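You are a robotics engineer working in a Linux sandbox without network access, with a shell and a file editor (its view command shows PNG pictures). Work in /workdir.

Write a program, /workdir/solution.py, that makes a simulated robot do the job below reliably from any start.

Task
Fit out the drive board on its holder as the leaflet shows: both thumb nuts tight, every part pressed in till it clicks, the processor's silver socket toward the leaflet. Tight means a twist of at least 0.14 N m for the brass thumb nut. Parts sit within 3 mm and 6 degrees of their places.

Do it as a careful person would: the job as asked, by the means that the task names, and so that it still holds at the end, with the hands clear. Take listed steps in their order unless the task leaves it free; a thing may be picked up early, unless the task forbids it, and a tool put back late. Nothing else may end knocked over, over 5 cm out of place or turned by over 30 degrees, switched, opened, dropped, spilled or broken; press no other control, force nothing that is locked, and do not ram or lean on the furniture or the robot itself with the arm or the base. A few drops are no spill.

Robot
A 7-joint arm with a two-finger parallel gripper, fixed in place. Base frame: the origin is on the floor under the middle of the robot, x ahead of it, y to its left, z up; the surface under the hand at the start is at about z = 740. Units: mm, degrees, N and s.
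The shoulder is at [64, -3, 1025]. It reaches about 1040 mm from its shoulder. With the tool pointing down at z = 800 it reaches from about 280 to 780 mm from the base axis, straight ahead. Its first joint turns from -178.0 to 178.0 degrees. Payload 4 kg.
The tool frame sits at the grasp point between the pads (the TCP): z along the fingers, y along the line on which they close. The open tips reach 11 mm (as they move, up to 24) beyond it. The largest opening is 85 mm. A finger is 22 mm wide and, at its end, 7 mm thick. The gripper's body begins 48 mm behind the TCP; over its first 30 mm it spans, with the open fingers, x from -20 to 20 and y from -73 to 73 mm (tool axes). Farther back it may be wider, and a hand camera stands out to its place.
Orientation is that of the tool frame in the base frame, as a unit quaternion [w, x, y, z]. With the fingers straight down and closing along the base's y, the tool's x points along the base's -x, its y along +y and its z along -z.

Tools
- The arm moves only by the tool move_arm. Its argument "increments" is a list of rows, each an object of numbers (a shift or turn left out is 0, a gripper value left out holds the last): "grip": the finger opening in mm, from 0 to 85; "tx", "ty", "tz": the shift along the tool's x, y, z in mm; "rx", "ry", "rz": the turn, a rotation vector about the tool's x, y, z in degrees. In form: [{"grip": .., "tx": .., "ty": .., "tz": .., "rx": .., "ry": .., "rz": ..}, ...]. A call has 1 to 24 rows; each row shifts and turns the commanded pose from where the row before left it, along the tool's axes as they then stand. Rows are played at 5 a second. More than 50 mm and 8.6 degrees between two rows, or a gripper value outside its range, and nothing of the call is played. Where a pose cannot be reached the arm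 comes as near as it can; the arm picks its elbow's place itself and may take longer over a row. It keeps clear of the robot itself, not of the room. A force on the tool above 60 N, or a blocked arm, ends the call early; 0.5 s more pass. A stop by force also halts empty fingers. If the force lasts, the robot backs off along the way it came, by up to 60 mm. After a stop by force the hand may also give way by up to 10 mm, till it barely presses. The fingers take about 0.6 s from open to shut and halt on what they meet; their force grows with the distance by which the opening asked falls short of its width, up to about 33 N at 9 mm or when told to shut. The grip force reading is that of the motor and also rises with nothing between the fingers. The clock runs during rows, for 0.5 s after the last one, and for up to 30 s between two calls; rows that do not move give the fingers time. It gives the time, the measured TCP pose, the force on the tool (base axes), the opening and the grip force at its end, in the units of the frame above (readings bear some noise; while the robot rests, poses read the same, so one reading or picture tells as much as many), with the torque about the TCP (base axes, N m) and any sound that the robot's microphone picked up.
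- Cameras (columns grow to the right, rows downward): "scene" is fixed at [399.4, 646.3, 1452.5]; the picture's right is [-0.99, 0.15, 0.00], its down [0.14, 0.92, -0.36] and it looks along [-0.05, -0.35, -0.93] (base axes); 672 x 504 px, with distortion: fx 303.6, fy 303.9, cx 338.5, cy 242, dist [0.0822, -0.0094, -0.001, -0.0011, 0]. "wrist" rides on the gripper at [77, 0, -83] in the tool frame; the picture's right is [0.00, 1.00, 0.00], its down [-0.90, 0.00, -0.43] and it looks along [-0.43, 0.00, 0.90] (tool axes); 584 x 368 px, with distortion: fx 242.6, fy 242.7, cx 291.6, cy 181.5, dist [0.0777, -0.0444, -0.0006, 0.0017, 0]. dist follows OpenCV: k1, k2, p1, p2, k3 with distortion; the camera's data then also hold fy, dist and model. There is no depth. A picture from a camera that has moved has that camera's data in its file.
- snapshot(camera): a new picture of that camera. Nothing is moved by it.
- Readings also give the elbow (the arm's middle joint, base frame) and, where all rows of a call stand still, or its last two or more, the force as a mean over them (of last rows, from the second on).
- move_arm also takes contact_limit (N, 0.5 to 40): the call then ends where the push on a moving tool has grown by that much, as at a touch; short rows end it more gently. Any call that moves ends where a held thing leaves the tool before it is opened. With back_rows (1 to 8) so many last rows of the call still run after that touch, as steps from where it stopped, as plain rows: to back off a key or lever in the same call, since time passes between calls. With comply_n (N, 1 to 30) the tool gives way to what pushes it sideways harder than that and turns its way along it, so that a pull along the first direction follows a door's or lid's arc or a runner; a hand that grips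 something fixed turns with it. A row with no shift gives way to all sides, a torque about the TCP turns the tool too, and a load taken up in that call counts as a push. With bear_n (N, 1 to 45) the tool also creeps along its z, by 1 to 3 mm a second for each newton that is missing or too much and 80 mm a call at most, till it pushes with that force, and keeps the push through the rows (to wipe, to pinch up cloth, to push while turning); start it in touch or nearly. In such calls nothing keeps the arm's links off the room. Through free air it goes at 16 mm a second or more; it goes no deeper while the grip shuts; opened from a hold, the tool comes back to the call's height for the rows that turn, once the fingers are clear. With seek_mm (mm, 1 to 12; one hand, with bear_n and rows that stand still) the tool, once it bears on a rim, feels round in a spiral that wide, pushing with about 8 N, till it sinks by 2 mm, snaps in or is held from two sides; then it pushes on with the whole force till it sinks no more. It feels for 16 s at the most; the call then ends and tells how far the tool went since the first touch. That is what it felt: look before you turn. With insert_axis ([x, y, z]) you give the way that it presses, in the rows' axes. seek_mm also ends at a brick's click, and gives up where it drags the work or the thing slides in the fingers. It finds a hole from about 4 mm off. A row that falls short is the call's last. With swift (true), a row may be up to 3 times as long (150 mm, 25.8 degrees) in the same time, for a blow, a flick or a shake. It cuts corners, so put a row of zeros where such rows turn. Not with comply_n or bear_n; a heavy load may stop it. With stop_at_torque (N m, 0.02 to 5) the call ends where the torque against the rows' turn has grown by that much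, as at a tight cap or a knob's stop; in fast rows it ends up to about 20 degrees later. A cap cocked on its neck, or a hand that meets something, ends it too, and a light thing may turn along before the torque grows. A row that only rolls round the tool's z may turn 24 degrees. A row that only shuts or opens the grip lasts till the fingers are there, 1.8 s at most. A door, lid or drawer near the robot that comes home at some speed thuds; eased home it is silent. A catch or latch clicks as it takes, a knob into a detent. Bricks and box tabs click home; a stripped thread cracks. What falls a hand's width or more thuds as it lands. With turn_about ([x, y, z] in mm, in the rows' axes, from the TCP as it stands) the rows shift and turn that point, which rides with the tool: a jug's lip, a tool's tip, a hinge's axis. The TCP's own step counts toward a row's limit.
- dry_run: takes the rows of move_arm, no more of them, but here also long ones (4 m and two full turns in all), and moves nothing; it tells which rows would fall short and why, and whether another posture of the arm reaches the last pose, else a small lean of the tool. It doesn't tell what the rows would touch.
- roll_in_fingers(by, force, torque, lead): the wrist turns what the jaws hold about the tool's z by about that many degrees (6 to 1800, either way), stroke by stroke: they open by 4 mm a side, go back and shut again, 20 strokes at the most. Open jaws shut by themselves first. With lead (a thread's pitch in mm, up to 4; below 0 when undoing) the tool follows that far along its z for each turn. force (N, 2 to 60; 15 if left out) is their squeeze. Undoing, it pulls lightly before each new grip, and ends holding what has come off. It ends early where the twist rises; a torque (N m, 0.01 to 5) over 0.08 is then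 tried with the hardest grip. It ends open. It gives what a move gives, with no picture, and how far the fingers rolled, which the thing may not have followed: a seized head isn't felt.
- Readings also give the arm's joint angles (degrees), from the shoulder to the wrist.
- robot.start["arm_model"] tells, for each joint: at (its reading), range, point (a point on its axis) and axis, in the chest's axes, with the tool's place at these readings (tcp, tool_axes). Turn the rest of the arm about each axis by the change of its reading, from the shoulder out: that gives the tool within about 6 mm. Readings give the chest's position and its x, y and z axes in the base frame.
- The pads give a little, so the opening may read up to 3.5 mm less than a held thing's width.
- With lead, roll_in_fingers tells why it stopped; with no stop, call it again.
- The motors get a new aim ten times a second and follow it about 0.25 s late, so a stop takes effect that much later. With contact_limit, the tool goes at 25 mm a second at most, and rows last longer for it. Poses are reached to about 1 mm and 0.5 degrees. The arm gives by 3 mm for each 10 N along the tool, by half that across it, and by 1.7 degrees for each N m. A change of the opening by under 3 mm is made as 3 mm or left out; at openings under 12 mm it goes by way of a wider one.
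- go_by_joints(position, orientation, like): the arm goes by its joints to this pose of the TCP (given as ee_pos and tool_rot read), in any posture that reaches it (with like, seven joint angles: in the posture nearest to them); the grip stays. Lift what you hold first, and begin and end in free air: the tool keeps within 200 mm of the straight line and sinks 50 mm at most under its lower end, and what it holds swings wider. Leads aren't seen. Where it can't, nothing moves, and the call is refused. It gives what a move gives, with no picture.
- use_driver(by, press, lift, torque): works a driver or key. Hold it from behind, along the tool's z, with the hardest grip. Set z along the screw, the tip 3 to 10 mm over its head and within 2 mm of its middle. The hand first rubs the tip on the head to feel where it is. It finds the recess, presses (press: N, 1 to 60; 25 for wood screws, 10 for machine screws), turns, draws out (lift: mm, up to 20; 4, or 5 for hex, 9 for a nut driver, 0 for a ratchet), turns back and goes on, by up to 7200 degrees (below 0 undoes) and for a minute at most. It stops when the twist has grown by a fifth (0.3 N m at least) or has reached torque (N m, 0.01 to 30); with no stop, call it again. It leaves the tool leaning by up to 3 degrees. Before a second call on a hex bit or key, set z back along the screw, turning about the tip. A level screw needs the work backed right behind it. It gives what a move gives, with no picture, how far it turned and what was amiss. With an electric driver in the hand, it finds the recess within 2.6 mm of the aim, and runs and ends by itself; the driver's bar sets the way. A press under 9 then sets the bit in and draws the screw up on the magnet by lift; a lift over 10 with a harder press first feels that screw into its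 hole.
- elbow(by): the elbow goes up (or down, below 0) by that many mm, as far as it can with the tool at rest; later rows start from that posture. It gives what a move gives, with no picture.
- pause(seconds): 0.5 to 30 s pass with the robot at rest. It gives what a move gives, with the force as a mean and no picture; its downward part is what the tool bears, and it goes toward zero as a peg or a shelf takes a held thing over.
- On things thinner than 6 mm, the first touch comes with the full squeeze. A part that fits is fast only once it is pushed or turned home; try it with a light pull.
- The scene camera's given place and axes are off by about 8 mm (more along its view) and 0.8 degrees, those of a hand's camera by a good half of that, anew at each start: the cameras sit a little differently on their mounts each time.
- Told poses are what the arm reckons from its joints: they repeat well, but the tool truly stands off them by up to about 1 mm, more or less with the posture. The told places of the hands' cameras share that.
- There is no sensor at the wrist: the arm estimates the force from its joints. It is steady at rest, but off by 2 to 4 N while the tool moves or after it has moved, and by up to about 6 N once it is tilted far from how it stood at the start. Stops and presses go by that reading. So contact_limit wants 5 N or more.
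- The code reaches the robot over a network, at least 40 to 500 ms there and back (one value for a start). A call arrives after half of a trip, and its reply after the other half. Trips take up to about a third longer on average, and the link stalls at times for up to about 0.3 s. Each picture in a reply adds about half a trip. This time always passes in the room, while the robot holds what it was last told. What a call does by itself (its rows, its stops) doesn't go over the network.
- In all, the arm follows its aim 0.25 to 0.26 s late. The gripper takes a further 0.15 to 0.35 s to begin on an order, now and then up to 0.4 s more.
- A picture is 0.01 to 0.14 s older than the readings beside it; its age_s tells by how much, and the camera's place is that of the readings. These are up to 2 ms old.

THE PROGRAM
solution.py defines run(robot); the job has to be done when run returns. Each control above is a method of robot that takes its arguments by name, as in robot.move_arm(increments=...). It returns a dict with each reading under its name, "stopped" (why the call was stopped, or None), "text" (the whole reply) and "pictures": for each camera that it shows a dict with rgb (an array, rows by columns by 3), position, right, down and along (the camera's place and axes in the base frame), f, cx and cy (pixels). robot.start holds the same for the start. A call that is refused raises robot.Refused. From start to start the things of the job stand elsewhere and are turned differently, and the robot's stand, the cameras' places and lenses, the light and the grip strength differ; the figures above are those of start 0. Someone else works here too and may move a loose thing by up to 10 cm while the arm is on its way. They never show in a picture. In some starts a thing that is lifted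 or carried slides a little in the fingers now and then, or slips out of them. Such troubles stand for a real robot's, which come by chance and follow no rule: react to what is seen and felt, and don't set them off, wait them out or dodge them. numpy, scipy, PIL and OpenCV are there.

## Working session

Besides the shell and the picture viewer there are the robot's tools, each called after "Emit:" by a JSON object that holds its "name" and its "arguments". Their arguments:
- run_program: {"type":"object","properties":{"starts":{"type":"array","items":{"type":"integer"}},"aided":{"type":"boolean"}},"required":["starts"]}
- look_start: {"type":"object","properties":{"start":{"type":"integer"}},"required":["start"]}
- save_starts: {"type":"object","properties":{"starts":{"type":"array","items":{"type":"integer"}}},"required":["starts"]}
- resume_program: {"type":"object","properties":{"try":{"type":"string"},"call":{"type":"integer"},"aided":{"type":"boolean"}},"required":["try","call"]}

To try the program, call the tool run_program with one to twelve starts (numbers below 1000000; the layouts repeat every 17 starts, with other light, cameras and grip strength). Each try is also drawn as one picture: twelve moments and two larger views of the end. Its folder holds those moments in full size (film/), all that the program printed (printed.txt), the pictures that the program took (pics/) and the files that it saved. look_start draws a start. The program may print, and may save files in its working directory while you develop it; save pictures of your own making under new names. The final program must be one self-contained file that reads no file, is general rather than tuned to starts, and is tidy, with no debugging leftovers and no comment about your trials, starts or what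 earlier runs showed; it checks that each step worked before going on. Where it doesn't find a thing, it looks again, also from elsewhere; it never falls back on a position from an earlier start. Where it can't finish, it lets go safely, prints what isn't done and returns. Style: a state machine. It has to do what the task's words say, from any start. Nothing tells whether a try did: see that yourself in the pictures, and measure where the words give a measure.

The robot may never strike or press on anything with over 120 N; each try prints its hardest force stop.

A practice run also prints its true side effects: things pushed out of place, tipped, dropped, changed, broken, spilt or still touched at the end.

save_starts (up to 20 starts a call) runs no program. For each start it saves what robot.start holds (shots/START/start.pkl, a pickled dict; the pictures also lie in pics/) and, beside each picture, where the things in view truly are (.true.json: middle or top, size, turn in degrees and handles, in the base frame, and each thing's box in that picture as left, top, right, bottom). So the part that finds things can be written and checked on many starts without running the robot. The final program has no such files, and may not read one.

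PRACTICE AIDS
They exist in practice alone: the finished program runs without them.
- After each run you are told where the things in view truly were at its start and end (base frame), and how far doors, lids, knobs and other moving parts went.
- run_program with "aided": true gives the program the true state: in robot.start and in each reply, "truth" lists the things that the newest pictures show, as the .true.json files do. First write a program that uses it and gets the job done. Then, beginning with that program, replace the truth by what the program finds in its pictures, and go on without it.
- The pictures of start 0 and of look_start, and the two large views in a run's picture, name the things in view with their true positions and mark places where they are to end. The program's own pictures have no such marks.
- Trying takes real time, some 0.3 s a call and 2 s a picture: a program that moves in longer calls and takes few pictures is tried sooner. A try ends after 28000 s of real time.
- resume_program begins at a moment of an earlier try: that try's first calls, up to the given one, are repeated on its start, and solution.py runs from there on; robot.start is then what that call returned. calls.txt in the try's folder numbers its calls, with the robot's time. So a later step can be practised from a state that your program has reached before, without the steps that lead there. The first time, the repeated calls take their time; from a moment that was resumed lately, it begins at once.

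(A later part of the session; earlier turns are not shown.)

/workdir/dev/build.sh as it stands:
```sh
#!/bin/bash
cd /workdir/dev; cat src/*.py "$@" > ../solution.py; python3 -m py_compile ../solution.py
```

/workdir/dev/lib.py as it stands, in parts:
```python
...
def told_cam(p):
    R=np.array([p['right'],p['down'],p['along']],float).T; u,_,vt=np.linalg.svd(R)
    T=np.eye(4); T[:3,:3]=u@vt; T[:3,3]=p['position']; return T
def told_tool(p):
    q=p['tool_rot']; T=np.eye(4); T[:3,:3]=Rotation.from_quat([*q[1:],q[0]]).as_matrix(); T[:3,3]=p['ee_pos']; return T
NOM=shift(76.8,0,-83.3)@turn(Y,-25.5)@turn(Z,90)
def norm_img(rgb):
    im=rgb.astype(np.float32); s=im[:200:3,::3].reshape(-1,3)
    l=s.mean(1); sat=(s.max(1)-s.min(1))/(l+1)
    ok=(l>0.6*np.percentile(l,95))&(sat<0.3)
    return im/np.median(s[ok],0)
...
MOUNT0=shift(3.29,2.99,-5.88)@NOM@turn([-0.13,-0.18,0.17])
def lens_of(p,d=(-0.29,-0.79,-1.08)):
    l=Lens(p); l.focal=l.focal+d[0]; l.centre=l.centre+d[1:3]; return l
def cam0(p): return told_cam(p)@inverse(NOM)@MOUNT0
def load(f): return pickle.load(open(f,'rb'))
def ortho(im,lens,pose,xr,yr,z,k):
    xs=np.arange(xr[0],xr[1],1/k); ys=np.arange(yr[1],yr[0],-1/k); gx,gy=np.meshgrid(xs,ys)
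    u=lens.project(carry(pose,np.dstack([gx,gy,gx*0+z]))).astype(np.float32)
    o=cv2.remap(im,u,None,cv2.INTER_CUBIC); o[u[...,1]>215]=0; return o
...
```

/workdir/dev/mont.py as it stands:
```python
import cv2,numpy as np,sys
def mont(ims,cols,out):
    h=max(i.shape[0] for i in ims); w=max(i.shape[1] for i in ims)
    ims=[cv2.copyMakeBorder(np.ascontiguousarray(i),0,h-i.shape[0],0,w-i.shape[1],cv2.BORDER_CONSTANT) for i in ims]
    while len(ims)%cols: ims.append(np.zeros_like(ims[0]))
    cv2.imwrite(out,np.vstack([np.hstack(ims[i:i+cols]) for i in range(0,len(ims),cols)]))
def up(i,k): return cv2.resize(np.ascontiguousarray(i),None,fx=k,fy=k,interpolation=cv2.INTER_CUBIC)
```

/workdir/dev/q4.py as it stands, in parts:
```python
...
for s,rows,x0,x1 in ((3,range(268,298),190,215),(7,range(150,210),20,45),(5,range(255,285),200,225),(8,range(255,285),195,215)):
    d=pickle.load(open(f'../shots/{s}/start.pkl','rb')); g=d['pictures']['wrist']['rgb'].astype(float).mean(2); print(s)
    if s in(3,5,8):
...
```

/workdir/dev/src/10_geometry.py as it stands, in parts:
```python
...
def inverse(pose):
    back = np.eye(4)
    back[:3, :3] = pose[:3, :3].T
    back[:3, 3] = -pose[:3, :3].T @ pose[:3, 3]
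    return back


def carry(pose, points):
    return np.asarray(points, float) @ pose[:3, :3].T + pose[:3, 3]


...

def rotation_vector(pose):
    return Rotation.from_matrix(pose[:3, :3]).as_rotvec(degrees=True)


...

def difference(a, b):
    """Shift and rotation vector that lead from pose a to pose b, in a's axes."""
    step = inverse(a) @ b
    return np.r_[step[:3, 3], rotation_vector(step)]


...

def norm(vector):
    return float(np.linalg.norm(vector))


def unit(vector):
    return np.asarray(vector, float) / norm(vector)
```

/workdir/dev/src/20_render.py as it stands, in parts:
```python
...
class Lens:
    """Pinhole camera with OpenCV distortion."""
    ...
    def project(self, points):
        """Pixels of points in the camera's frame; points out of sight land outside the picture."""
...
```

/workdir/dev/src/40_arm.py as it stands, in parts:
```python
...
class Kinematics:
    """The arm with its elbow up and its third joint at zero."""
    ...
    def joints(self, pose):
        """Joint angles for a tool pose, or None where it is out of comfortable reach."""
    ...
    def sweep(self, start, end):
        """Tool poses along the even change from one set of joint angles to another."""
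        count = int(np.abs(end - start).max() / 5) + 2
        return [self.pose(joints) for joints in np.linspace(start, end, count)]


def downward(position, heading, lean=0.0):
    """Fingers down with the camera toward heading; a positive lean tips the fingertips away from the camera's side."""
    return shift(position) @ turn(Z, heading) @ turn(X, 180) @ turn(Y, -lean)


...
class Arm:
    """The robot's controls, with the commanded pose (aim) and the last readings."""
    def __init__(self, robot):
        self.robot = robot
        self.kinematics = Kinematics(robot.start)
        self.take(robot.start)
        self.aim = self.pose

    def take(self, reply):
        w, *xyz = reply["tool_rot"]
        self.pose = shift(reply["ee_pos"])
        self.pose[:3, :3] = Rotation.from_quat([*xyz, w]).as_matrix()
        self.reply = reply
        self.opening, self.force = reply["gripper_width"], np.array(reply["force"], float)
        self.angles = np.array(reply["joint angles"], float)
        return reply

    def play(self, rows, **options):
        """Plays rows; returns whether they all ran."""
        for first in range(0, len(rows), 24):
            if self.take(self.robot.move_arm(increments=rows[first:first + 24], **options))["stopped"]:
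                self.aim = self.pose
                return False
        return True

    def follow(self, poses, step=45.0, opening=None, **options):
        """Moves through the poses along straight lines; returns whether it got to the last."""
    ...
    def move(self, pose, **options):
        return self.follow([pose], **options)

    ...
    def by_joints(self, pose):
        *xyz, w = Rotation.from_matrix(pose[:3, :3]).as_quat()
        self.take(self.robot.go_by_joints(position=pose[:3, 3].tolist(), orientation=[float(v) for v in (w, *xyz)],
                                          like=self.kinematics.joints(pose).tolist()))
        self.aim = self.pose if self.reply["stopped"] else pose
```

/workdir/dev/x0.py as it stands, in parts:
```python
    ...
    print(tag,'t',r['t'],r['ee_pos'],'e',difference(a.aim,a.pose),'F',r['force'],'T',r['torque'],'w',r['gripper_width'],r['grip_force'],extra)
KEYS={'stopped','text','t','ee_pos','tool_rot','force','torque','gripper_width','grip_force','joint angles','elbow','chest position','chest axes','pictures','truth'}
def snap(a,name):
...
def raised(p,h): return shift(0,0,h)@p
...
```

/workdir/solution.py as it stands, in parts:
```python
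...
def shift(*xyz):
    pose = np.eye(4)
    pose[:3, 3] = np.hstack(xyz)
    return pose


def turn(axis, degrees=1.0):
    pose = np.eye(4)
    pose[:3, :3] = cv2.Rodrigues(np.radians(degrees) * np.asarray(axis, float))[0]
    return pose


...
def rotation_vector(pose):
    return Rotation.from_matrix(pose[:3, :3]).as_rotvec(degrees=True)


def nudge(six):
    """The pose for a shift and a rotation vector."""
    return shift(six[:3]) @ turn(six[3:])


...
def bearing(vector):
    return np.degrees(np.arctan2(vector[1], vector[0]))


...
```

```bash
cd /workdir; cat dev/q3.py; echo ------; cat dev/q8.py; echo -----; cat dev/q11.py; ls runs; ls shots | head -30; ls runs/004_start0 | head -50; ls runs/005*/ | head -80
```

```text
from lib import *
files=sorted(glob.glob('../runs/004_start0/holder_*.pkl'))+['../runs/003_start0/top0.pkl']+sorted(glob.glob('../runs/005_start0/*.pkl'))
P=[pickle.load(open(f,'rb')) for f in files]
I=[norm_img(p['rgb']) for p in P]
g=np.array([76,51,22,16.5,95.5,67.7,4.])
def anchors(g):
    sx,sy,cy,hz,px,py,pz=g
    return np.array([(-sx,sy,hz),(0,cy,hz),(0,-cy,hz),(sx,sy,hz),(-sx,-sy,hz),(sx,-sy,hz)])
def marks(g):
    A=anchors(g); L=[]; pz=g[-1]
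    for i,a in enumerate(A):
        xy=a[:2]
        if i<3: L.append((Shape([disc('brass',10.3,(pz,a[2]),xy,6,30)]),a))
        else: L.append((Shape([disc('brass',10.3,(pz,a[2]),xy,6,30),disc('steel',4.8 if i<5 else 4.5,(a[2],a[2]+(13 if i<5 else 6)),xy,8)]),a))
    return L
lens=Lens(P[0]); lens0=Lens(P[0])
B={m:[told_cam(p)@inverse(NOM) if m=='cam' else told_tool(p) for p in P] for m in ('cam','tool')}
x=np.r_[3.1,2.8,-6.2,-.26,0,.17, 569.4,196.4,740,-90, g,0,0,0,0]
def Hof(x): return shift(x[6:9])@turn(Z,x[9])
def cam(k,x,mode,d=np.zeros(6)): return B[mode][k]@nudge(d)@shift(x[:3])@NOM@turn(x[3:6])
D=np.zeros((len(P),6))
for it,search in enumerate((10,5,2.5,2.5)):
    g0=x[10:17].copy(); L=marks(g0); obs=[]; t=time.time()
    for k,p in enumerate(P):
        eye=inverse(cam(k,x,'cam',D[k])); s=Sight(I[k],lens,eye,0.7,())
        M=[outline_marks(I[k].mean(2),lens,eye@Hof(x),2*g0[4:6],(g0[6]-4,g0[6]),search)]
        if it>0:
          for j,(sh,a) in enumerate(L):
            c=carry(eye@Hof(x),a); u=lens.project(c)
            if c[2]>50 and 20<u[0]<564 and 15<u[1]<200: M.append(landmark(s,sh,Hof(x),a))
        M=joined(M); M=chosen(M,(M.pixels[:,1]<212)&(carry(eye@Hof(x),M.points)[:,2]>50))
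        obs.append(M)
    print(sum(len(m[0]) for m in obs),time.time()-t)
    def pts(X0,g):
        Xn=X0.copy(); hexm=X0[:,2]>10
        cen=hexm&(abs(X0[:,0])<1); cor=hexm&~cen
        Xn[hexm,2]=g[3]; Xn[cen,1]*=g[2]/g0[2]; Xn[cor,:2]*=g[:2]/g0[:2]; Xn[~hexm,:2]*=g[4:6]/g0[4:6]; Xn[~hexm,2]+=g[6]-g0[6]; return Xn
    def reproj(x,mode,D):
        lens.focal=lens0.focal+x[17]; lens.centre=lens0.centre+x[18:20]; lens.dist=lens0.dist+[x[20]/100,0,0,0,0]
        return np.hstack([mark_errors(Marks(pts(m[0],x[10:17]),m[1],m[2]),lens,inverse(cam(k,x,mode,D[k]))@Hof(x)) for k,m in enumerate(obs) if len(m[0])])
    li=1000 if it<3 else 0.3
    for mode in ('tool','cam'):
        r=least_squares(lambda x:np.r_[reproj(x,mode,D*0),(x[16]-4)*100,x[17:]*1000],x,loss='soft_l1')
        e=abs(reproj(r.x,mode,D*0)); print(mode,np.median(e).round(2),r.x)
    n=len(x)
    from scipy.sparse import lil_matrix
    K=np.hstack([[k]*len(m[0]) for k,m in enumerate(obs)]).astype(int)
    r=least_squares(lambda z:np.r_[reproj(z[:n],'cam',z[n:].reshape(-1,6)),(z[16]-4)*100,z[17:21]*li,(z[n:].reshape(-1,6)/[.3,.3,.3,.07,.07,.07]).ravel()],np.r_[x,D.ravel()],loss='soft_l1',max_nfev=10)
    x=r.x[:n]; D=r.x[n:].reshape(-1,6); e=abs(reproj(x,'cam',D)); print('free',np.median(e).round(2),x,D.std(0))
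    if it==2: pickle.dump((x,dict(zip(files,D))),open('cal0.pkl','wb'))
for k,f in enumerate(files):
    if len(obs[k][0])>60: print(f[-22:],len(obs[k][0]),D[k],difference(B['cam'][k],B['tool'][k]))
------
from lib import *
files=sorted(glob.glob('../runs/015*/v*.pkl'))
B0=shift(569.9,195.7,759.0)@turn(Z,-90)
P=[load(f) for f in files]; IM=[norm_img(p['rgb']) for p in P]; L=[lens_of(p) for p in P]
T0=[inverse(cam0(p))@B0 for p in P]; T=[t.copy() for t in T0]
def two(q,single=False):
    x,y,w,l,h,sx,sw,sl=q
    return Shape([box('black',(x-w/2,x+w/2),(y-l/2,y+l/2),(0,h))]+[box('rubber',(x+s*sx-sw/2,x+s*sx+sw/2),(y-sl/2,y+sl/2),(h,h+0.02)) for s in ((-1,1) if not single else (1,))])
def frame(q):
    x,y,w,l,h,t=q
    return Shape([box('green',(x-w/2,x+w/2),(y+s*l/2,y+s*(l/2-t)),(0,h)) for s in (-1,1)]+[box('green',(x+s*w/2,x+s*(w/2-t)),(y-l/2+t,y+l/2-t),(0,h)) for s in (-1,1)])
def pot(q):
    x,y,w,h,a,b,H=q
    return Shape([box('steel',(x-w/2,x+w/2),(y-w/2,y+w/2),(0,h)),box('white',(x-a/2,x+a/2),(y-b/2,y+b/2),(h,H))])
S={'red':[-44,40,19.2,24.4,8.5,6.35,2.9,19.4],'purple':[-4,40,19.2,24.4,8.5,6.35,2.9,19.4],'white':[36,40,19.2,24.4,8.5,6.35,2.9,19.4],'cpu':[-66,3,22,42,8.2,7.62,3,38],'buzz':[-30,1,14,14,8,3.8,3.2,10],'relay':[42,1,16.4,16.4,8.2,5,3.1,12.8],'fuse':[72,1,9.5,20.6,9,0,3.8,16.8],'t1':[-32,-42,23.1,13.1,9.3,2],'t2':[4,-42,23.1,13.1,9.3,2],'pot':[42,-42,12,6,5,5,16]}
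mk=lambda n:(frame if n[0]=='t' else pot if n=='pot' else (lambda q:two(q,True)) if n=='fuse' else two)
def seen(k,c): u=L[k].project(carry(T[k],c)); return 25<u[0]<560 and 20<u[1]<205
def poses(use):
    for k in range(len(P)):
        s=Sight(IM[k],L[k],T[k],0.65,())
        f=IM[k][...,1]-0.5*IM[k][...,0]-0.5*IM[k][...,2]
        M=[outline_marks(-f*3,L[k],T[k],np.array([170,120]),(-1.6,0),3,False)]
        if use:
            for n,q in S.items():
                if n!='pot' and seen(k,[q[0],q[1],8]): M.append(landmark(s,mk(n)(q),np.eye(4),np.array([q[0],q[1],6.])))
        M=joined(M); M=chosen(M,M.pixels[:,1]<215)
        r=least_squares(lambda d:np.r_[mark_errors(M,L[k],T0[k]@nudge(d)),d/[1,1,1,.2,.2,.3]],np.zeros(6),loss='cauchy'); T[k]=T0[k]@nudge(r.x)
        if use!=1: print(k,r.x,len(M.points),np.median(abs(r.fun)).round(2))
poses(0); poses(0)
MISFIT=0.1
for it in range(3):
    ims=[]
    for n,q in S.items():
        V=[Sight(IM[k],L[k],T[k],0.65,()) for k in range(len(P)) if seen(k,[q[0],q[1],8])]
        print(n,len(V),end=' ')
        S[n],pts=fit_shape(mk(n),q,V,np.eye(4),free=[0,1,2,3,4,6,7] if n=='fuse' else None,per_view=0.3 if it==0 else 0.1,iters=6); ims+=[show(p,2) for p in pts[:3]]
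    poses(1 if it<2 else 2)
mont(ims,3,'a.png'); pickle.dump((files,T,S),open('q8.pkl','wb'))
-----
from lib import *
def truth(s):
    out={}
    for f in glob.glob(f'../shots/{s}/pics/*.true.json'):
        d=json.load(open(f))
        for x in (d if isinstance(d,list) else d['things']): out[(x['name'],tuple(x['centre']))]=x
    return list(out.values())
K=Kinematics(load('../shots/0/start.pkl'))
for s in range(17):
    T=truth(s); st=[t for t in T if 'fuse stand' in t['name']]; b=[t for t in T if 'drive board' in t['name']]
    h=np.array(st[0]['centre'][:2])+[-120,75] if st else None
    r=None
    if h is not None: r=max(np.hypot(h[0]+y-60,h[1]-x) for x,y in ((76,51),(-76,-51),(-44,38),(-66,2)))
    print(s,h,r and round(r),[(t['centre'][:2],t['yaw']) for t in b],len(T),sorted(set(t['name'] for t in T if not any(k in t['name'] for k in ('nut','driver','proces','relay','buzz','fuse','termin','knob','drive board')))))
002_start1
003_start0
004_start0
005_start0
007_start0
008_start0
009_start0
010_start0
011_start0
012_start0
013_start0
014_start0
015_start0
016_start0
017_start0
018_start0
019_start0
020_start0
021_start0
022_start0
0
1
10
1000
1001
11
12
13
14
15
16
17
18
2
3
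34
4
5
6
7
8
9
board_0_-45_-25.pkl
board_0_-45_-25.png
board_0_-45_25.pkl
board_0_-45_25.png
board_0_45_-25.pkl
board_0_45_-25.png
board_0_45_25.pkl
board_0_45_25.png
board_0a.pkl
board_0a.png
board_1_-45_-25.pkl
board_1_-45_-25.png
board_1_-45_25.pkl
board_1_-45_25.png
board_1_45_-25.pkl
board_1_45_-25.png
board_1_45_25.pkl
board_1_45_25.png
board_1a.pkl
board_1a.png
board_2_-45_-25.pkl
board_2_-45_-25.png
board_2_-45_25.pkl
board_2_-45_25.png
board_2_45_-25.pkl
board_2_45_-25.png
board_2_45_25.pkl
board_2_45_25.png
board_2a.pkl
board_2a.png
board_5_-45_-25.pkl
board_5_-45_-25.png
board_5_-45_25.pkl
board_5_-45_25.png
board_5_45_-25.pkl
board_5_45_-25.png
board_5_45_25.pkl
board_5_45_25.png
board_5a.pkl
board_5a.png
calls.txt
film
film.png
holder_0_-45_-70.pkl
holder_0_-45_-70.png
holder_0_-45_70.pkl
holder_0_-45_70.png
holder_0_45_-70.pkl
holder_0_45_-70.png
holder_0_45_70.pkl
buzz_0.pkl
buzz_0.png
buzz_2.pkl
buzz_2.png
buzz_3.pkl
buzz_3.png
buzz_top.pkl
buzz_top.png
calls.txt
cpu_0.pkl
cpu_0.png
cpu_1.pkl
cpu_1.png
cpu_2.pkl
cpu_2.png
cpu_3.pkl
cpu_3.png
cpu_top.pkl
cpu_top.png
drv_1.pkl
drv_1.png
drv_2.pkl
drv_2.png
drv_3.pkl
drv_3.png
film
film.png
fuse_0.pkl
fuse_0.png
fuse_1.pkl
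fuse_1.png
fuse_2.pkl
fuse_2.png
fuse_3.pkl
fuse_3.png
fuse_top.pkl
fuse_top.png
knob_0.pkl
knob_0.png
knob_1.pkl
knob_1.png
knob_2.pkl
knob_2.png
knob_3.pkl
knob_3.png
knob_top.pkl
knob_top.png
nut_0.pkl
nut_0.png
nut_1.pkl
nut_1.png
nut_3.pkl
nut_3.png
pics
printed.txt
relay_0.pkl
relay_0.png
relay_1.pkl
relay_1.png
relay_2.pkl
relay_2.png
relay_3.pkl
relay_3.png
relay_top.pkl
relay_top.png
solution.py
term_0.pkl
term_0.png
term_1.pkl
term_1.png
term_2.pkl
term_2.png
term_3.pkl
term_3.png
term_top.pkl
term_top.png
```

View /workdir/start0/pics/000_scene.png

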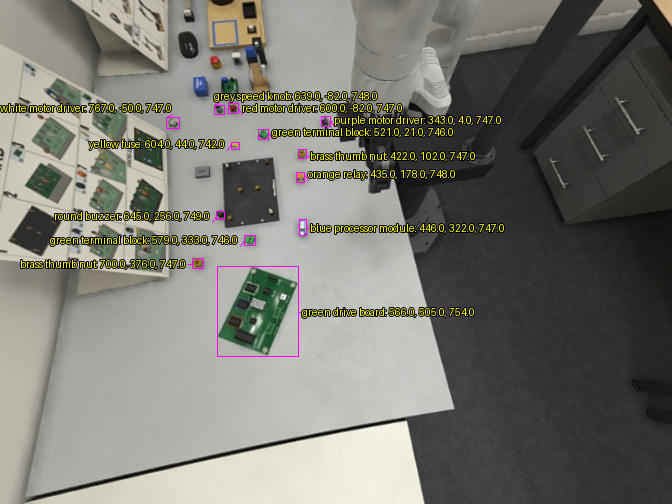

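View /workdir/start0/pics/000_wrist.png

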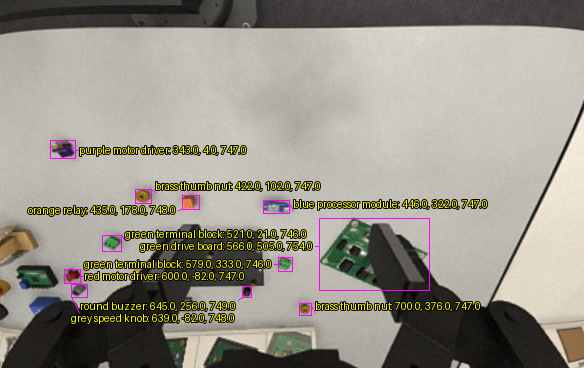

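```bash
cd /workdir/dev; cat > v1.py <<'E'
from lib import *
ims=[]
for s in range(17):
    st=load(f'../shots/{s}/start.pkl'); p=st['pictures']['scene']
    o=ortho(p['rgb'],Lens(p),inverse(told_cam(p)),(200,1100),(-450,800),740,0.33) if 0 else None
    xs=np.arange(200,1100,3.0); ys=np.arange(800,-400,-3.0); gx,gy=np.meshgrid(xs,ys)
    u=Lens(p).project(carry(inverse(told_cam(p)),np.dstack([gx,gy,gx*0+742]))).astype(np.float32)
    o=cv2.remap(p['rgb'],u,None,cv2.INTER_CUBIC)[:,:,::-1].copy(); cv2.putText(o,str(s),(5,20),0,0.7,(0,0,255),2); ims.append(o)
    print(s,st['ee_pos'],st['tool_rot'],p['position'])
mont(ims,6,'a.png')
E
python3 v1.py; python3 q11.py
```

```text
0 [303.8, 345.1, 1017.5] [0.0, 0.0, 1.0, 0.0] [ 399.4  646.3 1452.5]
1 [521.3, 153.1, 1082.7] [0.0, 0.0, 1.0, 0.0] [  55.3  644.8 1454.9]
2 [533.6, 45.2, 1018.5] [0.0, 0.0, 1.0, 0.001] [  58.4  648.1 1296.3]
3 [382.1, -252.4, 1006.1] [0.0, 0.001, 1.0, 0.0] [ 224.8  493.7 1295.4]
4 [535.6, 91.3, 1021.3] [0.0, -0.001, 1.0, 0.001] [  57.7 -643.  1301.8]
5 [418.8, -189.9, 1083.3] [0.0, 0.0, 1.0, -0.001] [  53.7  642.7 1455.7]
6 [427.6, -168.4, 1088.4] [0.0, 0.0, 1.0, 0.0] [ 222.5  641.5 1296.7]
7 [475.2, -329.9, 1018.3] [0.0, 0.0, 1.0, 0.0] [ 227.   644.6 1296.8]
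8 [454.1, -122.5, 1041.8] [-0.001, 0.0, 1.0, 0.0] [  55.9  644.1 1296. ]
9 [276.8, 353.1, 1071.1] [0.0, 0.001, 1.0, 0.0] [  58.3 -493.9 1299.9]
10 [424.8, -175.6, 1093.4] [0.0, 0.0, 1.0, 0.0] [ 400.1  641.4 1296.4]
11 [316.7, 333.2, 1093.2] [0.0, 0.0, 1.0, 0.0] [ 401.6  498.4 1452.1]
12 [299.4, 349.3, 1019.1] [0.0, 0.0, 1.0, 0.0] [  56.4 -642.3 1459. ]
13 [483.7, 245.9, 1031.5] [-0.001, 0.0, 1.0, 0.001] [  54.   493.4 1295.2]
14 [481.1, -252.8, 1015.5] [0.0, 0.0, 1.0, 0.0] [ 221.8  493.9 1454. ]
15 [451.1, 82.3, 1084.5] [0.001, 0.0, 1.0, 0.0] [ 225.2 -643.5 1295.9]
16 [361.5, 307.3, 1003.5] [-0.001, 0.0, 1.0, 0.001] [ 221.2 -640.8 1457.4]
0 None None [([566.0, 505.0], -119.0)] 13 []
1 [670. 195.] 691 [([473.0, 274.0], -99.0)] 16 ['small gripper', 'wooden gripper stand']
2 [620. 195.] 644 [([533.0, 477.0], 106.0)] 16 ['small gripper', 'wooden gripper stand']
3 None None [([738.0, 369.0], 51.0)] 16 ['small gripper', 'wooden gripper stand', 'wrist servo']
4 [720. 145.] 723 [([702.0, 347.0], 19.0)] 15 ['small gripper', 'wooden gripper stand']
5 None None [([752.0, 486.0], 30.0)] 16 ['small gripper', 'wooden gripper stand', 'wrist servo']
6 None None [([497.0, 309.0], 153.0)] 16 ['small gripper', 'wooden gripper stand', 'wrist servo']
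7 None None [([530.0, 345.0], -40.0)] 16 ['small gripper', 'wooden gripper stand', 'wrist servo']
8 None None [([595.0, 414.0], -22.0)] 16 ['small gripper', 'wooden gripper stand', 'wrist servo']
9 None None [([555.0, 431.0], 162.0)] 13 []
10 None None [([421.0, 303.0], -13.0)] 16 ['small gripper', 'wooden gripper stand', 'wrist servo']
11 None None [([662.0, 524.0], 146.0)] 13 []
12 None None [([535.0, 454.0], -149.0)] 13 []
13 [620.  95.] 614 [([455.0, 271.0], 16.0)] 14 []
14 None None [([570.0, 390.0], 0.0)] 16 ['small gripper', 'wooden gripper stand', 'wrist servo']
15 None None [([467.0, 612.0], -109.0)] 16 ['small gripper', 'wooden gripper stand', 'wrist servo']
16 None None [([490.0, 375.0], 55.0)] 13 []
```

View /workdir/dev/a.png

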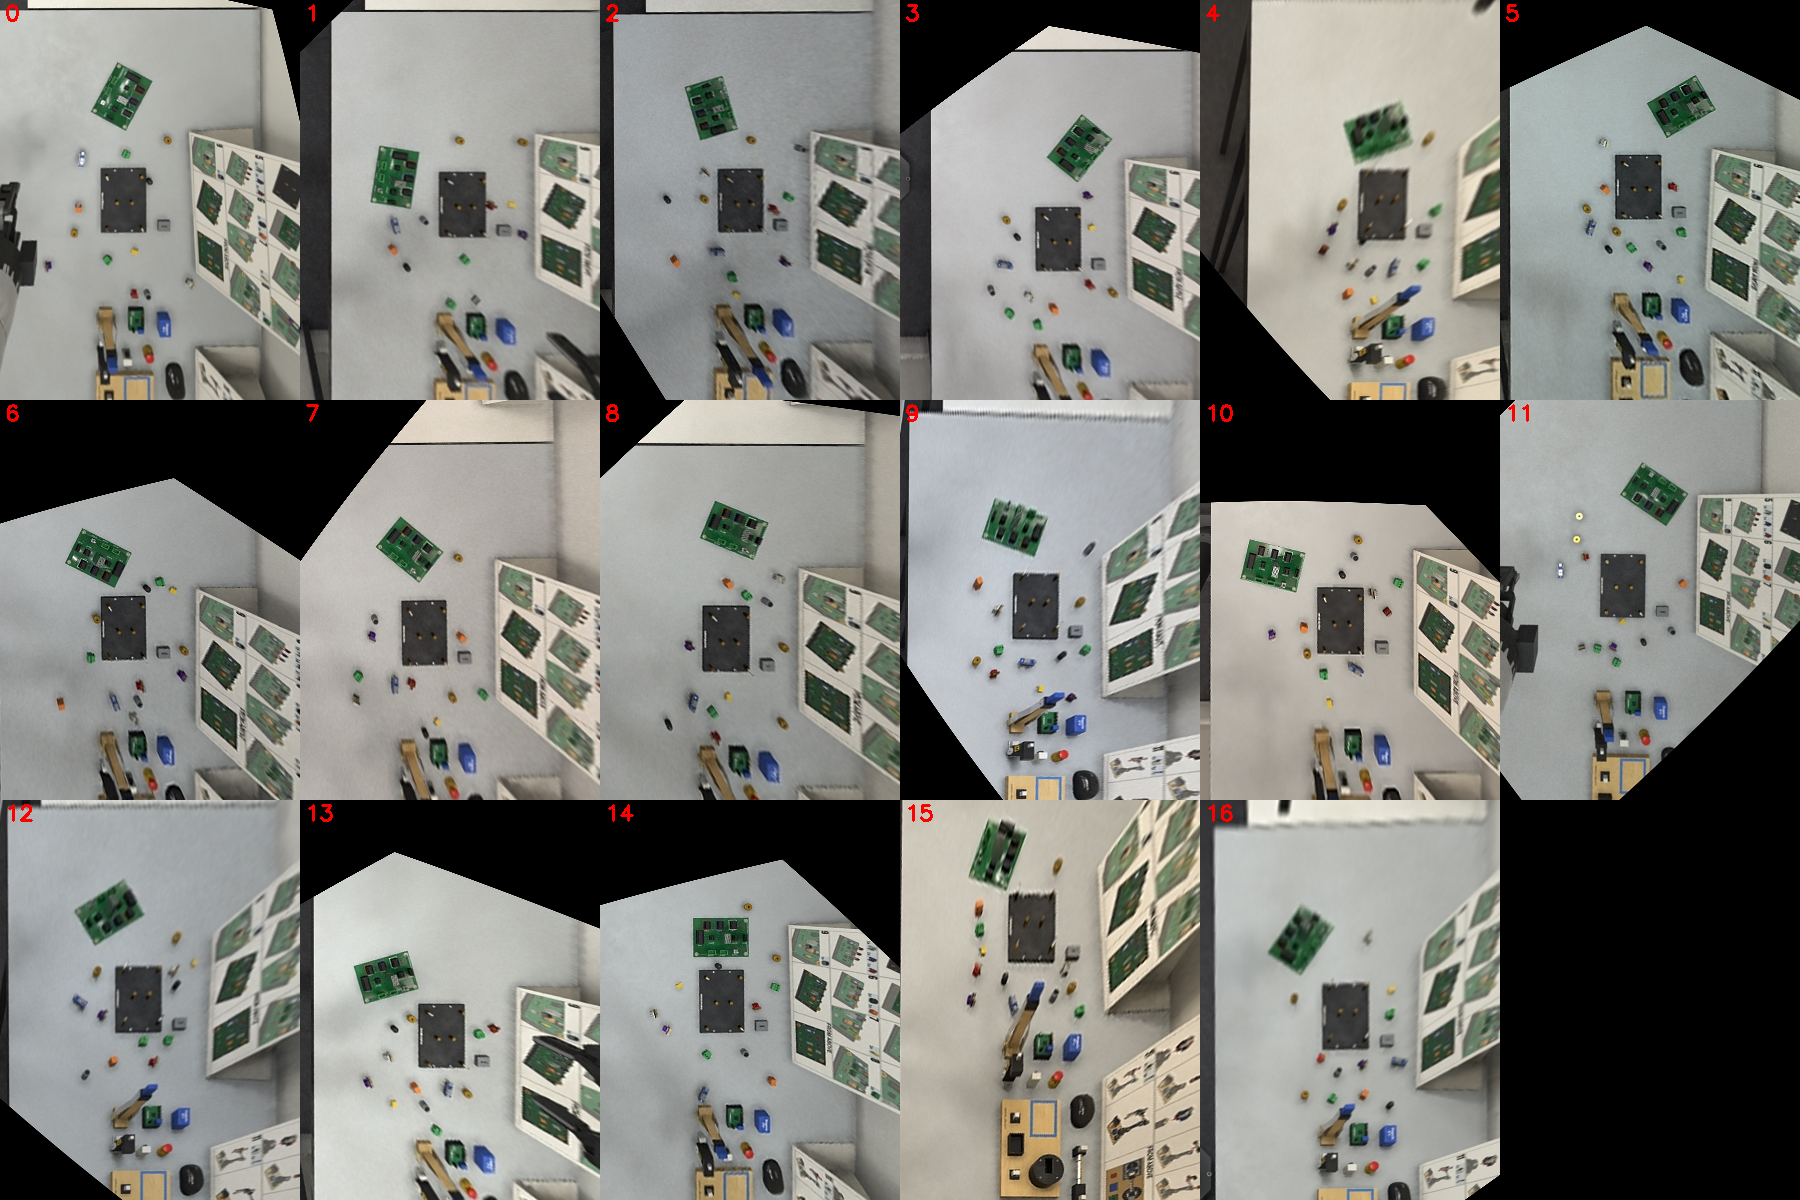

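```bash
cd /workdir/dev; cat > v2.py <<'E'
from lib import *
for s in (0,1,2,3,9,1000):
    st=load(f'../shots/{s}/start.pkl'); p=st['pictures']['wrist']
    print(s,difference(NOM,inverse(told_tool(st))@told_cam(p)),p['right'],p['position'],p['f'],p['cx'],p['cy'],p['rgb'].shape)
K=Kinematics(st); print(K.shoulder,K.upper,K.fore,K.hand, st['arm_model']['range'])
for f in sorted(glob.glob('../runs/015*/v*.pkl'))[:17:2]+sorted(glob.glob('../runs/005*/*top.pkl')):
    p=load(f); im=p['rgb'].astype(float); n=norm_img(p['rgb']); print(f[-14:],(im[50,50]/n[50,50]).round())
ims=[]
for n in ('knob_top','knob_1','buzz_top','buzz_1','buzz_2','relay_top','cpu_top'):
    f=f'../runs/005_start0/{n}.pkl'
    if not os.path.exists(f): continue
    p=load(f); c={'knob':(639,-82,750),'buzz':(645,256,750),'rela':(435,178,748),'cpu_':(446,322,748)}[n[:4]]
    u=lens_of(p).project(carry(inverse(cam0(p)),c)).astype(int)
    ims.append(up(p['rgb'][max(u[1]-35,0):u[1]+35,u[0]-35:u[0]+35,::-1],3))
mont(ims,6,'a.png')
E
python3 v2.py
```

```text
0 [ 1.1  -0.41 -0.31 -0.06  0.06 -0.05] [-0.  1.  0.] [ 226.5  346.2 1100.9] 242.6 291.6 181.5 (368, 584, 3)
1 [ 0.4  -0.81 -0.39 -0.15 -0.05  0.03] [ 0.  1. -0.] [ 443.6  153.5 1166. ] 242.6 291.6 181.5 (368, 584, 3)
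2 [-0.83  0.59  0.17 -0.01 -0.08  0.05] [0. 1. 0.] [ 457.4   44.2 1101.9] 242.6 291.6 181.5 (368, 584, 3)
3 [-0.05  0.55  0.48 -0.   -0.02 -0.04] [ 0.  1. -0.] [ 306.  -252.3 1089.2] 242.6 291.6 181.5 (368, 584, 3)
9 [ 0.65  0.54  2.81  0.01 -0.01 -0.07] [ 0.  1. -0.] [ 201.7  353.9 1152.1] 242.6 291.6 181.5 (368, 584, 3)
1000 [-0.8   0.46  0.44 -0.07 -0.    0.06] [0. 1. 0.] [ 408.9 -236.  1082.4] 242.6 291.6 181.5 (368, 584, 3)
[  60.1    0.  1024.8] 420.7613813077431 314.4490737782511 309.5001453957655 [[-175.0, 175.0], [-126.0, 126.0], [-175.0, 175.0], [2.0, 145.0], [-175.0, 175.0], [-117.0, 117.0], [-175.0, 175.0]]
start0/v00.pkl [188. 185. 177.]
start0/v02.pkl [178. 175. 167.]
start0/v04.pkl [210. 207. 199.]
start0/v06.pkl [180. 177. 169.]
start0/v08.pkl [172. 169. 161.]
start0/v10.pkl [164. 161. 154.]
start0/v12.pkl [186. 183. 174.]
start0/v14.pkl [178. 175. 166.]
start0/v16.pkl [171. 168. 160.]
0/buzz_top.pkl [172. 169. 160.]
t0/cpu_top.pkl [192. 189. 181.]
0/fuse_top.pkl [170. 167. 159.]
0/knob_top.pkl [172. 169. 162.]
/relay_top.pkl [173. 170. 163.]
0/term_top.pkl [202. 199. 190.]
```

View /workdir/dev/a.png

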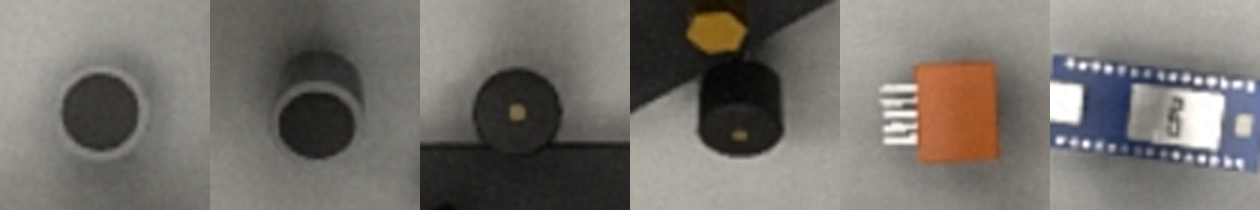

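```bash
cd /workdir/dev; cat > v2.py <<'E'
from lib import *
np.set_printoptions(precision=3)
for f in sorted(glob.glob('../runs/015*/v*.pkl'))[:17:2]+sorted(glob.glob('../runs/005*/*top.pkl'))+sorted(glob.glob('../runs/022*/*.pkl'))[:5]+sorted(glob.glob('../runs/002*/*.pkl'))[:5]:
    p=load(f)
    if 'tool_rot' in p: print(f[-20:],difference(NOM,inverse(told_tool(p))@told_cam(p)),p['right'].tolist(),p['position'].tolist())
print(p.keys())
E
python3 v2.py; ls ../runs/002*; cat ../runs/022*/calls.txt | head -5 | cut -c1-200
```

```text
s/015_start0/v00.pkl [-0.959 -0.183 -0.093 -0.001 -0.1   -0.066] [0.0043, -1.0, 0.0019] [554.9, 242.6, 904.2]
s/015_start0/v02.pkl [-1.259 -0.182  0.138  0.019  0.085 -0.003] [0.0047, -1.0, -0.0007] [554.6, 152.6, 904.6]
s/015_start0/v04.pkl [-0.14  -1.155 -0.563  0.031 -0.051  0.036] [1.0, 0.0047, 0.0009] [539.9, 257.6, 904.2]
s/015_start0/v06.pkl [ 0.274 -0.923 -0.429 -0.087 -0.175 -0.156] [1.0, 0.004, 0.0003] [539.5, 167.4, 904.1]
s/015_start0/v08.pkl [-0.014  1.301  0.606 -0.034  0.066 -0.18 ] [-1.0, -0.0005, -0.0003] [539.5, 227.5, 904.2]
s/015_start0/v10.pkl [-0.2    0.717  0.974  0.107  0.035 -0.07 ] [-1.0, -0.0014, 0.0] [539.5, 137.3, 903.7]
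s/015_start0/v12.pkl [ 0.943  0.478  0.339 -0.141  0.057 -0.042] [-0.7114, 0.7028, 0.0006] [551.1, 132.9, 903.8]
s/015_start0/v14.pkl [ 0.684 -0.774 -0.717  0.026  0.108 -0.069] [0.7048, 0.7094, -0.0003] [551.8, 172.8, 903.7]
s/015_start0/v16.pkl [-0.405 -0.979 -0.241 -0.109  0.047  0.063] [0.707, -0.7072, 0.0001] [580.0, 162.5, 903.6]
_start0/buzz_top.pkl [-1.41   0.183 -0.168 -0.037  0.046 -0.081] [-0.0001, -1.0, -0.0016] [648.5, 257.3, 888.4]
5_start0/cpu_top.pkl [-1.377  0.275 -0.175  0.026 -0.082 -0.109] [0.0054, -1.0, 0.0014] [448.6, 322.5, 886.9]
_start0/fuse_top.pkl [-0.729  0.681  0.133  0.089 -0.013 -0.031] [-0.0038, -1.0, 0.0009] [606.6, 45.1, 882.4]
_start0/knob_top.pkl [-0.9    0.174  0.529 -0.06  -0.011 -0.04 ] [0.0007, -1.0, -0.0002] [641.5, -80.8, 887.4]
start0/relay_top.pkl [-0.947 -0.112 -0.374 -0.054 -0.07  -0.112] [-0.0044, -1.0, -0.0006] [437.6, 178.3, 887.5]
_start0/term_top.pkl [-0.491  0.267  0.198  0.046 -0.092  0.027] [0.0004, -1.0, -0.0055] [523.3, 21.3, 886.6]
/022_start0/f0_0.pkl [ 0.281  0.424  0.821 -0.062  0.116 -0.01 ] [-0.9209, 0.3898, -0.0007] [554.2, -69.3, 783.8]
/022_start0/f0_1.pkl [ 0.083 -1.163  0.963  0.142 -0.127 -0.161] [0.9994, 0.0351, -0.0042] [606.7, 11.5, 922.0]
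/022_start0/f1_0.pkl [ 0.652  0.547  0.627 -0.016  0.057 -0.058] [-0.9255, 0.3789, 0.0011] [560.6, -58.1, 809.9]
/022_start0/f1_1.pkl [-0.07  -1.495 -0.494  0.011  0.079 -0.059] [0.9994, 0.0352, 0.0044] [607.2, -18.2, 909.7]
/022_start0/f2_0.pkl [ 0.648  0.695  1.054 -0.02   0.008  0.087] [-0.9255, 0.3788, 0.0026] [556.3, -67.1, 783.8]
dict_keys(['position', 'right', 'down', 'along', 'f', 'cx', 'cy', 'fy', 'dist', 'model', 'age_s', 'rgb', 'ee_pos', 'tool_rot', 'w', 'truth'])
pics
1 5.5 s move_arm
2 11.0 s move_arm
3 12.3 s move_arm
4 12.5 s snapshot
5 15.3 s move_arm
```

```bash
cd /workdir/dev; cat > v2.py <<'E'
from lib import *
np.set_printoptions(precision=2)
files,T,S=load('q8.pkl'); P=[load(f) for f in files]
B0=shift(569.9,195.7,759.0)@turn(Z,-90)
for k,p in enumerate(P): print(k,(told_cam(p)@inverse(NOM))[:3,3]-told_tool(p)[:3,3],rotation_vector(told_cam(p)@inverse(NOM)@inverse(told_tool(p))), round(bearing(told_tool(p)[:2,0])))
for mode in ('cam','tool'):
    H=[told_cam(p)@inverse(NOM) if mode=='cam' else told_tool(p) for p in P]
    def res(x): return np.array([difference(inverse(h@MOUNT0@nudge(x[:6]))@B0@nudge(x[6:]),t) for h,t in zip(H,T)])
    r=least_squares(lambda x:np.r_[(res(x)*[1,1,1,2,2,2]).ravel(),x*0.02],np.zeros(12)); print(mode,r.x,res(r.x).std(0))
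E
python3 v2.py; sed -n 1,12p ../runs/015*/solution.py >/dev/null; tail -25 ../runs/015*/solution.py
```

```text
0 [0.2  1.11 0.  ] [0.12 0.   0.02] 0
1 [ 0.55  1.08 -0.16] [ 0.1  -0.12  0.01] 0
2 [ 0.13  1.1  -0.23] [-0.08 -0.02  0.04] 0
3 [-0.05  0.85 -0.25] [ 0.01 -0.08  0.04] 0
4 [-0.27  1.33 -0.03] [ 0.03  0.03 -0.05] 90
5 [0.02 1.16 0.13] [ 0.06 -0.1   0.06] 90
6 [0.03 0.89 0.11] [-0.09  0.22  0.07] 90
7 [0.18 1.16 0.33] [ 0.06 -0.23  0.06] 90
8 [-0.21  1.49  0.06] [ 0.03 -0.02  0.19] -90
9 [0.02 0.81 0.59] [ 0.14 -0.24  0.06] -90
10 [ 0.09  0.91 -0.71] [-0.11  0.    0.08] -90
11 [0.64 0.69 0.17] [ 0.12 -0.16  0.03] -90
12 [-0.21  1.31  0.09] [ 0.12 -0.08  0.06] -135
13 [-0.11  1.   -0.17] [ 0.06 -0.08 -0.03] 135
14 [-0.08  1.4   0.28] [ 0.07 -0.03  0.11] 135
15 [0.41 1.69 0.42] [ 0.09 -0.05 -0.41] 45
16 [ 0.34  0.84 -0.05] [-0.13  0.03 -0.04] 45
cam [ 0.25  0.61 -1.21 -0.05 -0.01  0.07  0.05 -0.35  1.43 -0.08 -0.03 -0.34] [0.17 0.14 0.29 0.17 0.14 0.07]
tool [ 0.16  3.54 -7.58 -0.06  0.02  0.    1.16 -0.49  8.48 -0.13 -0.06 -0.28] [0.25 0.28 0.39 0.21 0.13 0.13]
    ok=a.move(goal,step=50,contact_limit=limit)
    if not ok: a.aim=raised(start,a.pose[2,3]-start[2,3])
    return not ok
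def resync(a):
    if norm(difference(a.aim,a.pose)[:3])>1.3: a.aim=a.pose
def pick(a,shape,P,heading_of,tipz,w,name,fr=FLAT,wide=14):
    G=lambda P:downward(carry(P,[0,0,tipz+tip_reach(w)]),heading_of(P))
    travel(a,raised(G(P),45),opening=w+wide); resync(a); p=snap(a,name+'0')
    P=fitpart(p,shape,P,fr); print(name,desc(P))
    a.move(raised(G(P),20)); a.settle(G(P),tries=2); a.grip(w-4); a.grip(0); say(a,'grip'); p=snap(a,name+'1')
    hold=inverse(a.pose)@P; hold[1,3]=0
    a.move(raised(a.aim,70),step=25); return hold
def run(robot):
    a=Arm(robot); K=a.kinematics
    a.grip(85); n=0
    for heading in (0,90,-90,-135,135,45):
        for bx in (-45,45):
            for by in ((-30,30) if heading in (0,90,-90) else (0,)):
                c=carry(B0,[bx,by,0]); d=np.array([np.cos(np.radians(heading)),np.sin(np.radians(heading)),0])
                G=downward(c-d*(62 if abs(heading)<100 else 50)+[0,0,62],heading)
                if K.joints(G) is None: print('no',heading,bx,by); continue
                travel(a,G); snap(a,'v%02d'%n); n+=1
    G=downward([690-70,120,790],0); travel(a,raised(G,40)); a.move(raised(G,30)); snap(a,'s0')
    G=downward([690,120+70,820],-90); travel(a,G); snap(a,'s1')
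    G=downward([690,120-70,780],90); travel(a,raised(G,40)); a.move(G); snap(a,'s2')
```

```bash
cd /workdir/dev; cp -r src src_old; python3 - <<'E'
s=open('src/40_arm.py').read()
s=s.replace('''        self.kinematics = Kinematics(robot.start)
        self.take(robot.start)
''','''        self.kinematics = Kinematics(robot.start)
        self.offset, self.samples = np.zeros(3), 0
        self.take(robot.start)
''')
s=s.replace('''self.pose = shift(reply["ee_pos"])''','''self.pose = shift(reply["ee_pos"] + self.offset)''')
s=s.replace('''    def play(self, rows''','''    def seen_at(self, pose):
        """Takes the camera's steadier word for the present pose, and keeps the readings in step with it."""
        self.samples = min(self.samples + 1, 8)
        change = (pose[:3, 3] - self.pose[:3, 3]) / self.samples
        self.offset, self.aim, self.pose = self.offset + change, shift(change) @ self.aim, pose

    def play(self, rows''')
s=s.replace("np.abs(end - start).max() / 5)","np.abs(end - start).max() / 7)")
s=s.replace('''def difference(a, b):''','''def difference(a, b):''')
open('src/40_arm.py','w').write(s)
g=open('src/10_geometry.py').read()
g=g.replace('''def rotation_vector(pose)''','''def raised(pose, height):
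    return shift(0, 0, height) @ pose


def rotation_vector(pose)''')
g=g.replace('''def norm(vector)''','''def toward(degrees):
    return turn(Z, degrees)[:3, 0]


def norm(vector)''')
open('src/10_geometry.py','w').write(g)
E
cat > g1.py <<'E'

import pickle
TABLE=740.0
TOLD_MOUNT = shift(76.8, 0, -83.3) @ turn(Y, -25.5) @ turn(Z, 90)
def told_cam(p):
    R=np.array([p['right'],p['down'],p['along']],float).T; u,_,vt=np.linalg.svd(R)
    T=np.eye(4); T[:3,:3]=u@vt; T[:3,3]=p['position']; return T
def snap(a,name):
    r=a.robot.snapshot(camera='wrist'); p=dict(r['pictures']['wrist']); p['ee_pos']=a.reply['ee_pos']; p['tool_rot']=a.reply['tool_rot']; p['w']=a.opening; p['truth']=r.get('truth')
    pickle.dump(p,open(name+'.pkl','wb')); return p
def travel(a,pose,level=0,**k):
    q0=a.kinematics.joints(a.aim); q1=a.kinematics.joints(pose)
    if q0 is None: print('byjoints'); a.by_joints(pose); return
    path=a.kinematics.sweep(q0,q1); zs=np.maximum(level,np.linspace(a.aim[2,3],pose[2,3],len(path)))
    path=[raised(p,z-p[2,3]) for p,z in zip(path,zs)]
    if not a.follow(path+[pose],**k): print('STOP',a.reply['stopped'],a.reply['ee_pos'])
def lookout(a,spot,dist,rel=0,leans=(-9,-20,-30,-40)):
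    K=a.kinematics
    for lean in leans:
        R=downward((0,0,0),bearing(spot-K.shoulder)+rel,lean)
        pose=shift(spot-carry(R@TOLD_MOUNT,unit([0,-0.3,1])*dist))@R
        if K.joints(pose) is not None: return pose
def run(robot):
    a=Arm(robot); K=a.kinematics; P=[]
    for i,(r,b) in enumerate(((340,45),(560,50),(780,44),(780,18),(560,20),(340,-5),(560,-10),(780,-8))):
        spot=K.shoulder+r*toward(b); spot[2]=TABLE
        G=lookout(a,spot,330); travel(a,G); P.append(snap(a,'s%d'%i))
    xs=np.arange(250,950,2.); ys=np.arange(-300,700,2.); gx,gy=np.meshgrid(xs,ys); pts=np.dstack([gx,gy,gx*0+744]); best=gx*0; M=gx*0+1
    for p in P:
        C=told_cam(p); u=Lens(p).project(carry(inverse(C),pts)).astype(np.float32); g=p['rgb'].mean(2).astype(np.float32); g/=np.percentile(g[:190],60)
        q=(u[...,0]>2)&(u[...,0]<581)&(u[...,1]>2)&(u[...,1]<190); q=q/np.linalg.norm(pts-C[:3,3],axis=2)
        M=np.where(q>best,cv2.remap(g,u,None,cv2.INTER_LINEAR),M); best=np.maximum(best,q)
    d=(M<0.55).astype(np.float32); s=cv2.blur(d,(66,94))*2-cv2.blur(d,(90,118)); s[:,:100]=0; s[:100]=0
    j,i=np.unravel_index(s.argmax(),s.shape); H=np.array([xs[i],ys[j],TABLE]); print('holder',H,s.max())
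    b=bearing(H-K.shoulder)
    for i,(rel,h,lean) in enumerate(((-135,170,0),(-45,170,0),(45,170,0),(135,170,0),(135,70,0),(45,70,0),(-45,70,0),(-135,70,0),(-90,90,25),(-90,90,-35),(90,90,-35),(90,90,25))):
        G=downward(H+[0,0,h],b+rel,lean)
        if K.joints(G) is None: print('no',i); continue
        travel(a,G); snap(a,'h%02d'%i)
    T={}
    for p in P:
        for t in p['truth']: T[t['name'],tuple(np.round(np.array(t['centre'])/5))]=t
    todo=[t for t in T.values() if any(k in t['name'] for k in ('nut','driver','proces','relay','buzz','yellow fuse','termin','knob','drive board'))]
    print(len(todo))
    todo.sort(key=lambda t:bearing(np.array(t['centre'])-K.shoulder))
    for i,t in enumerate(todo):
        c=np.array(t['centre'],float); big='board' in t['name']
        G=lookout(a,c,230 if big else 155)
        if G is None: print('none',t['name']); continue
        travel(a,G,level=870 if c[1]<H[1]-200 or a.aim[1,3]<H[1]-200 else 0); p=snap(a,'c%02d'%i); p['target']=t; pickle.dump(p,open('c%02d.pkl'%i,'wb'))
    a.move(raised(a.aim,100))
E
./build.sh g1.py
```

```text
(no output)
```

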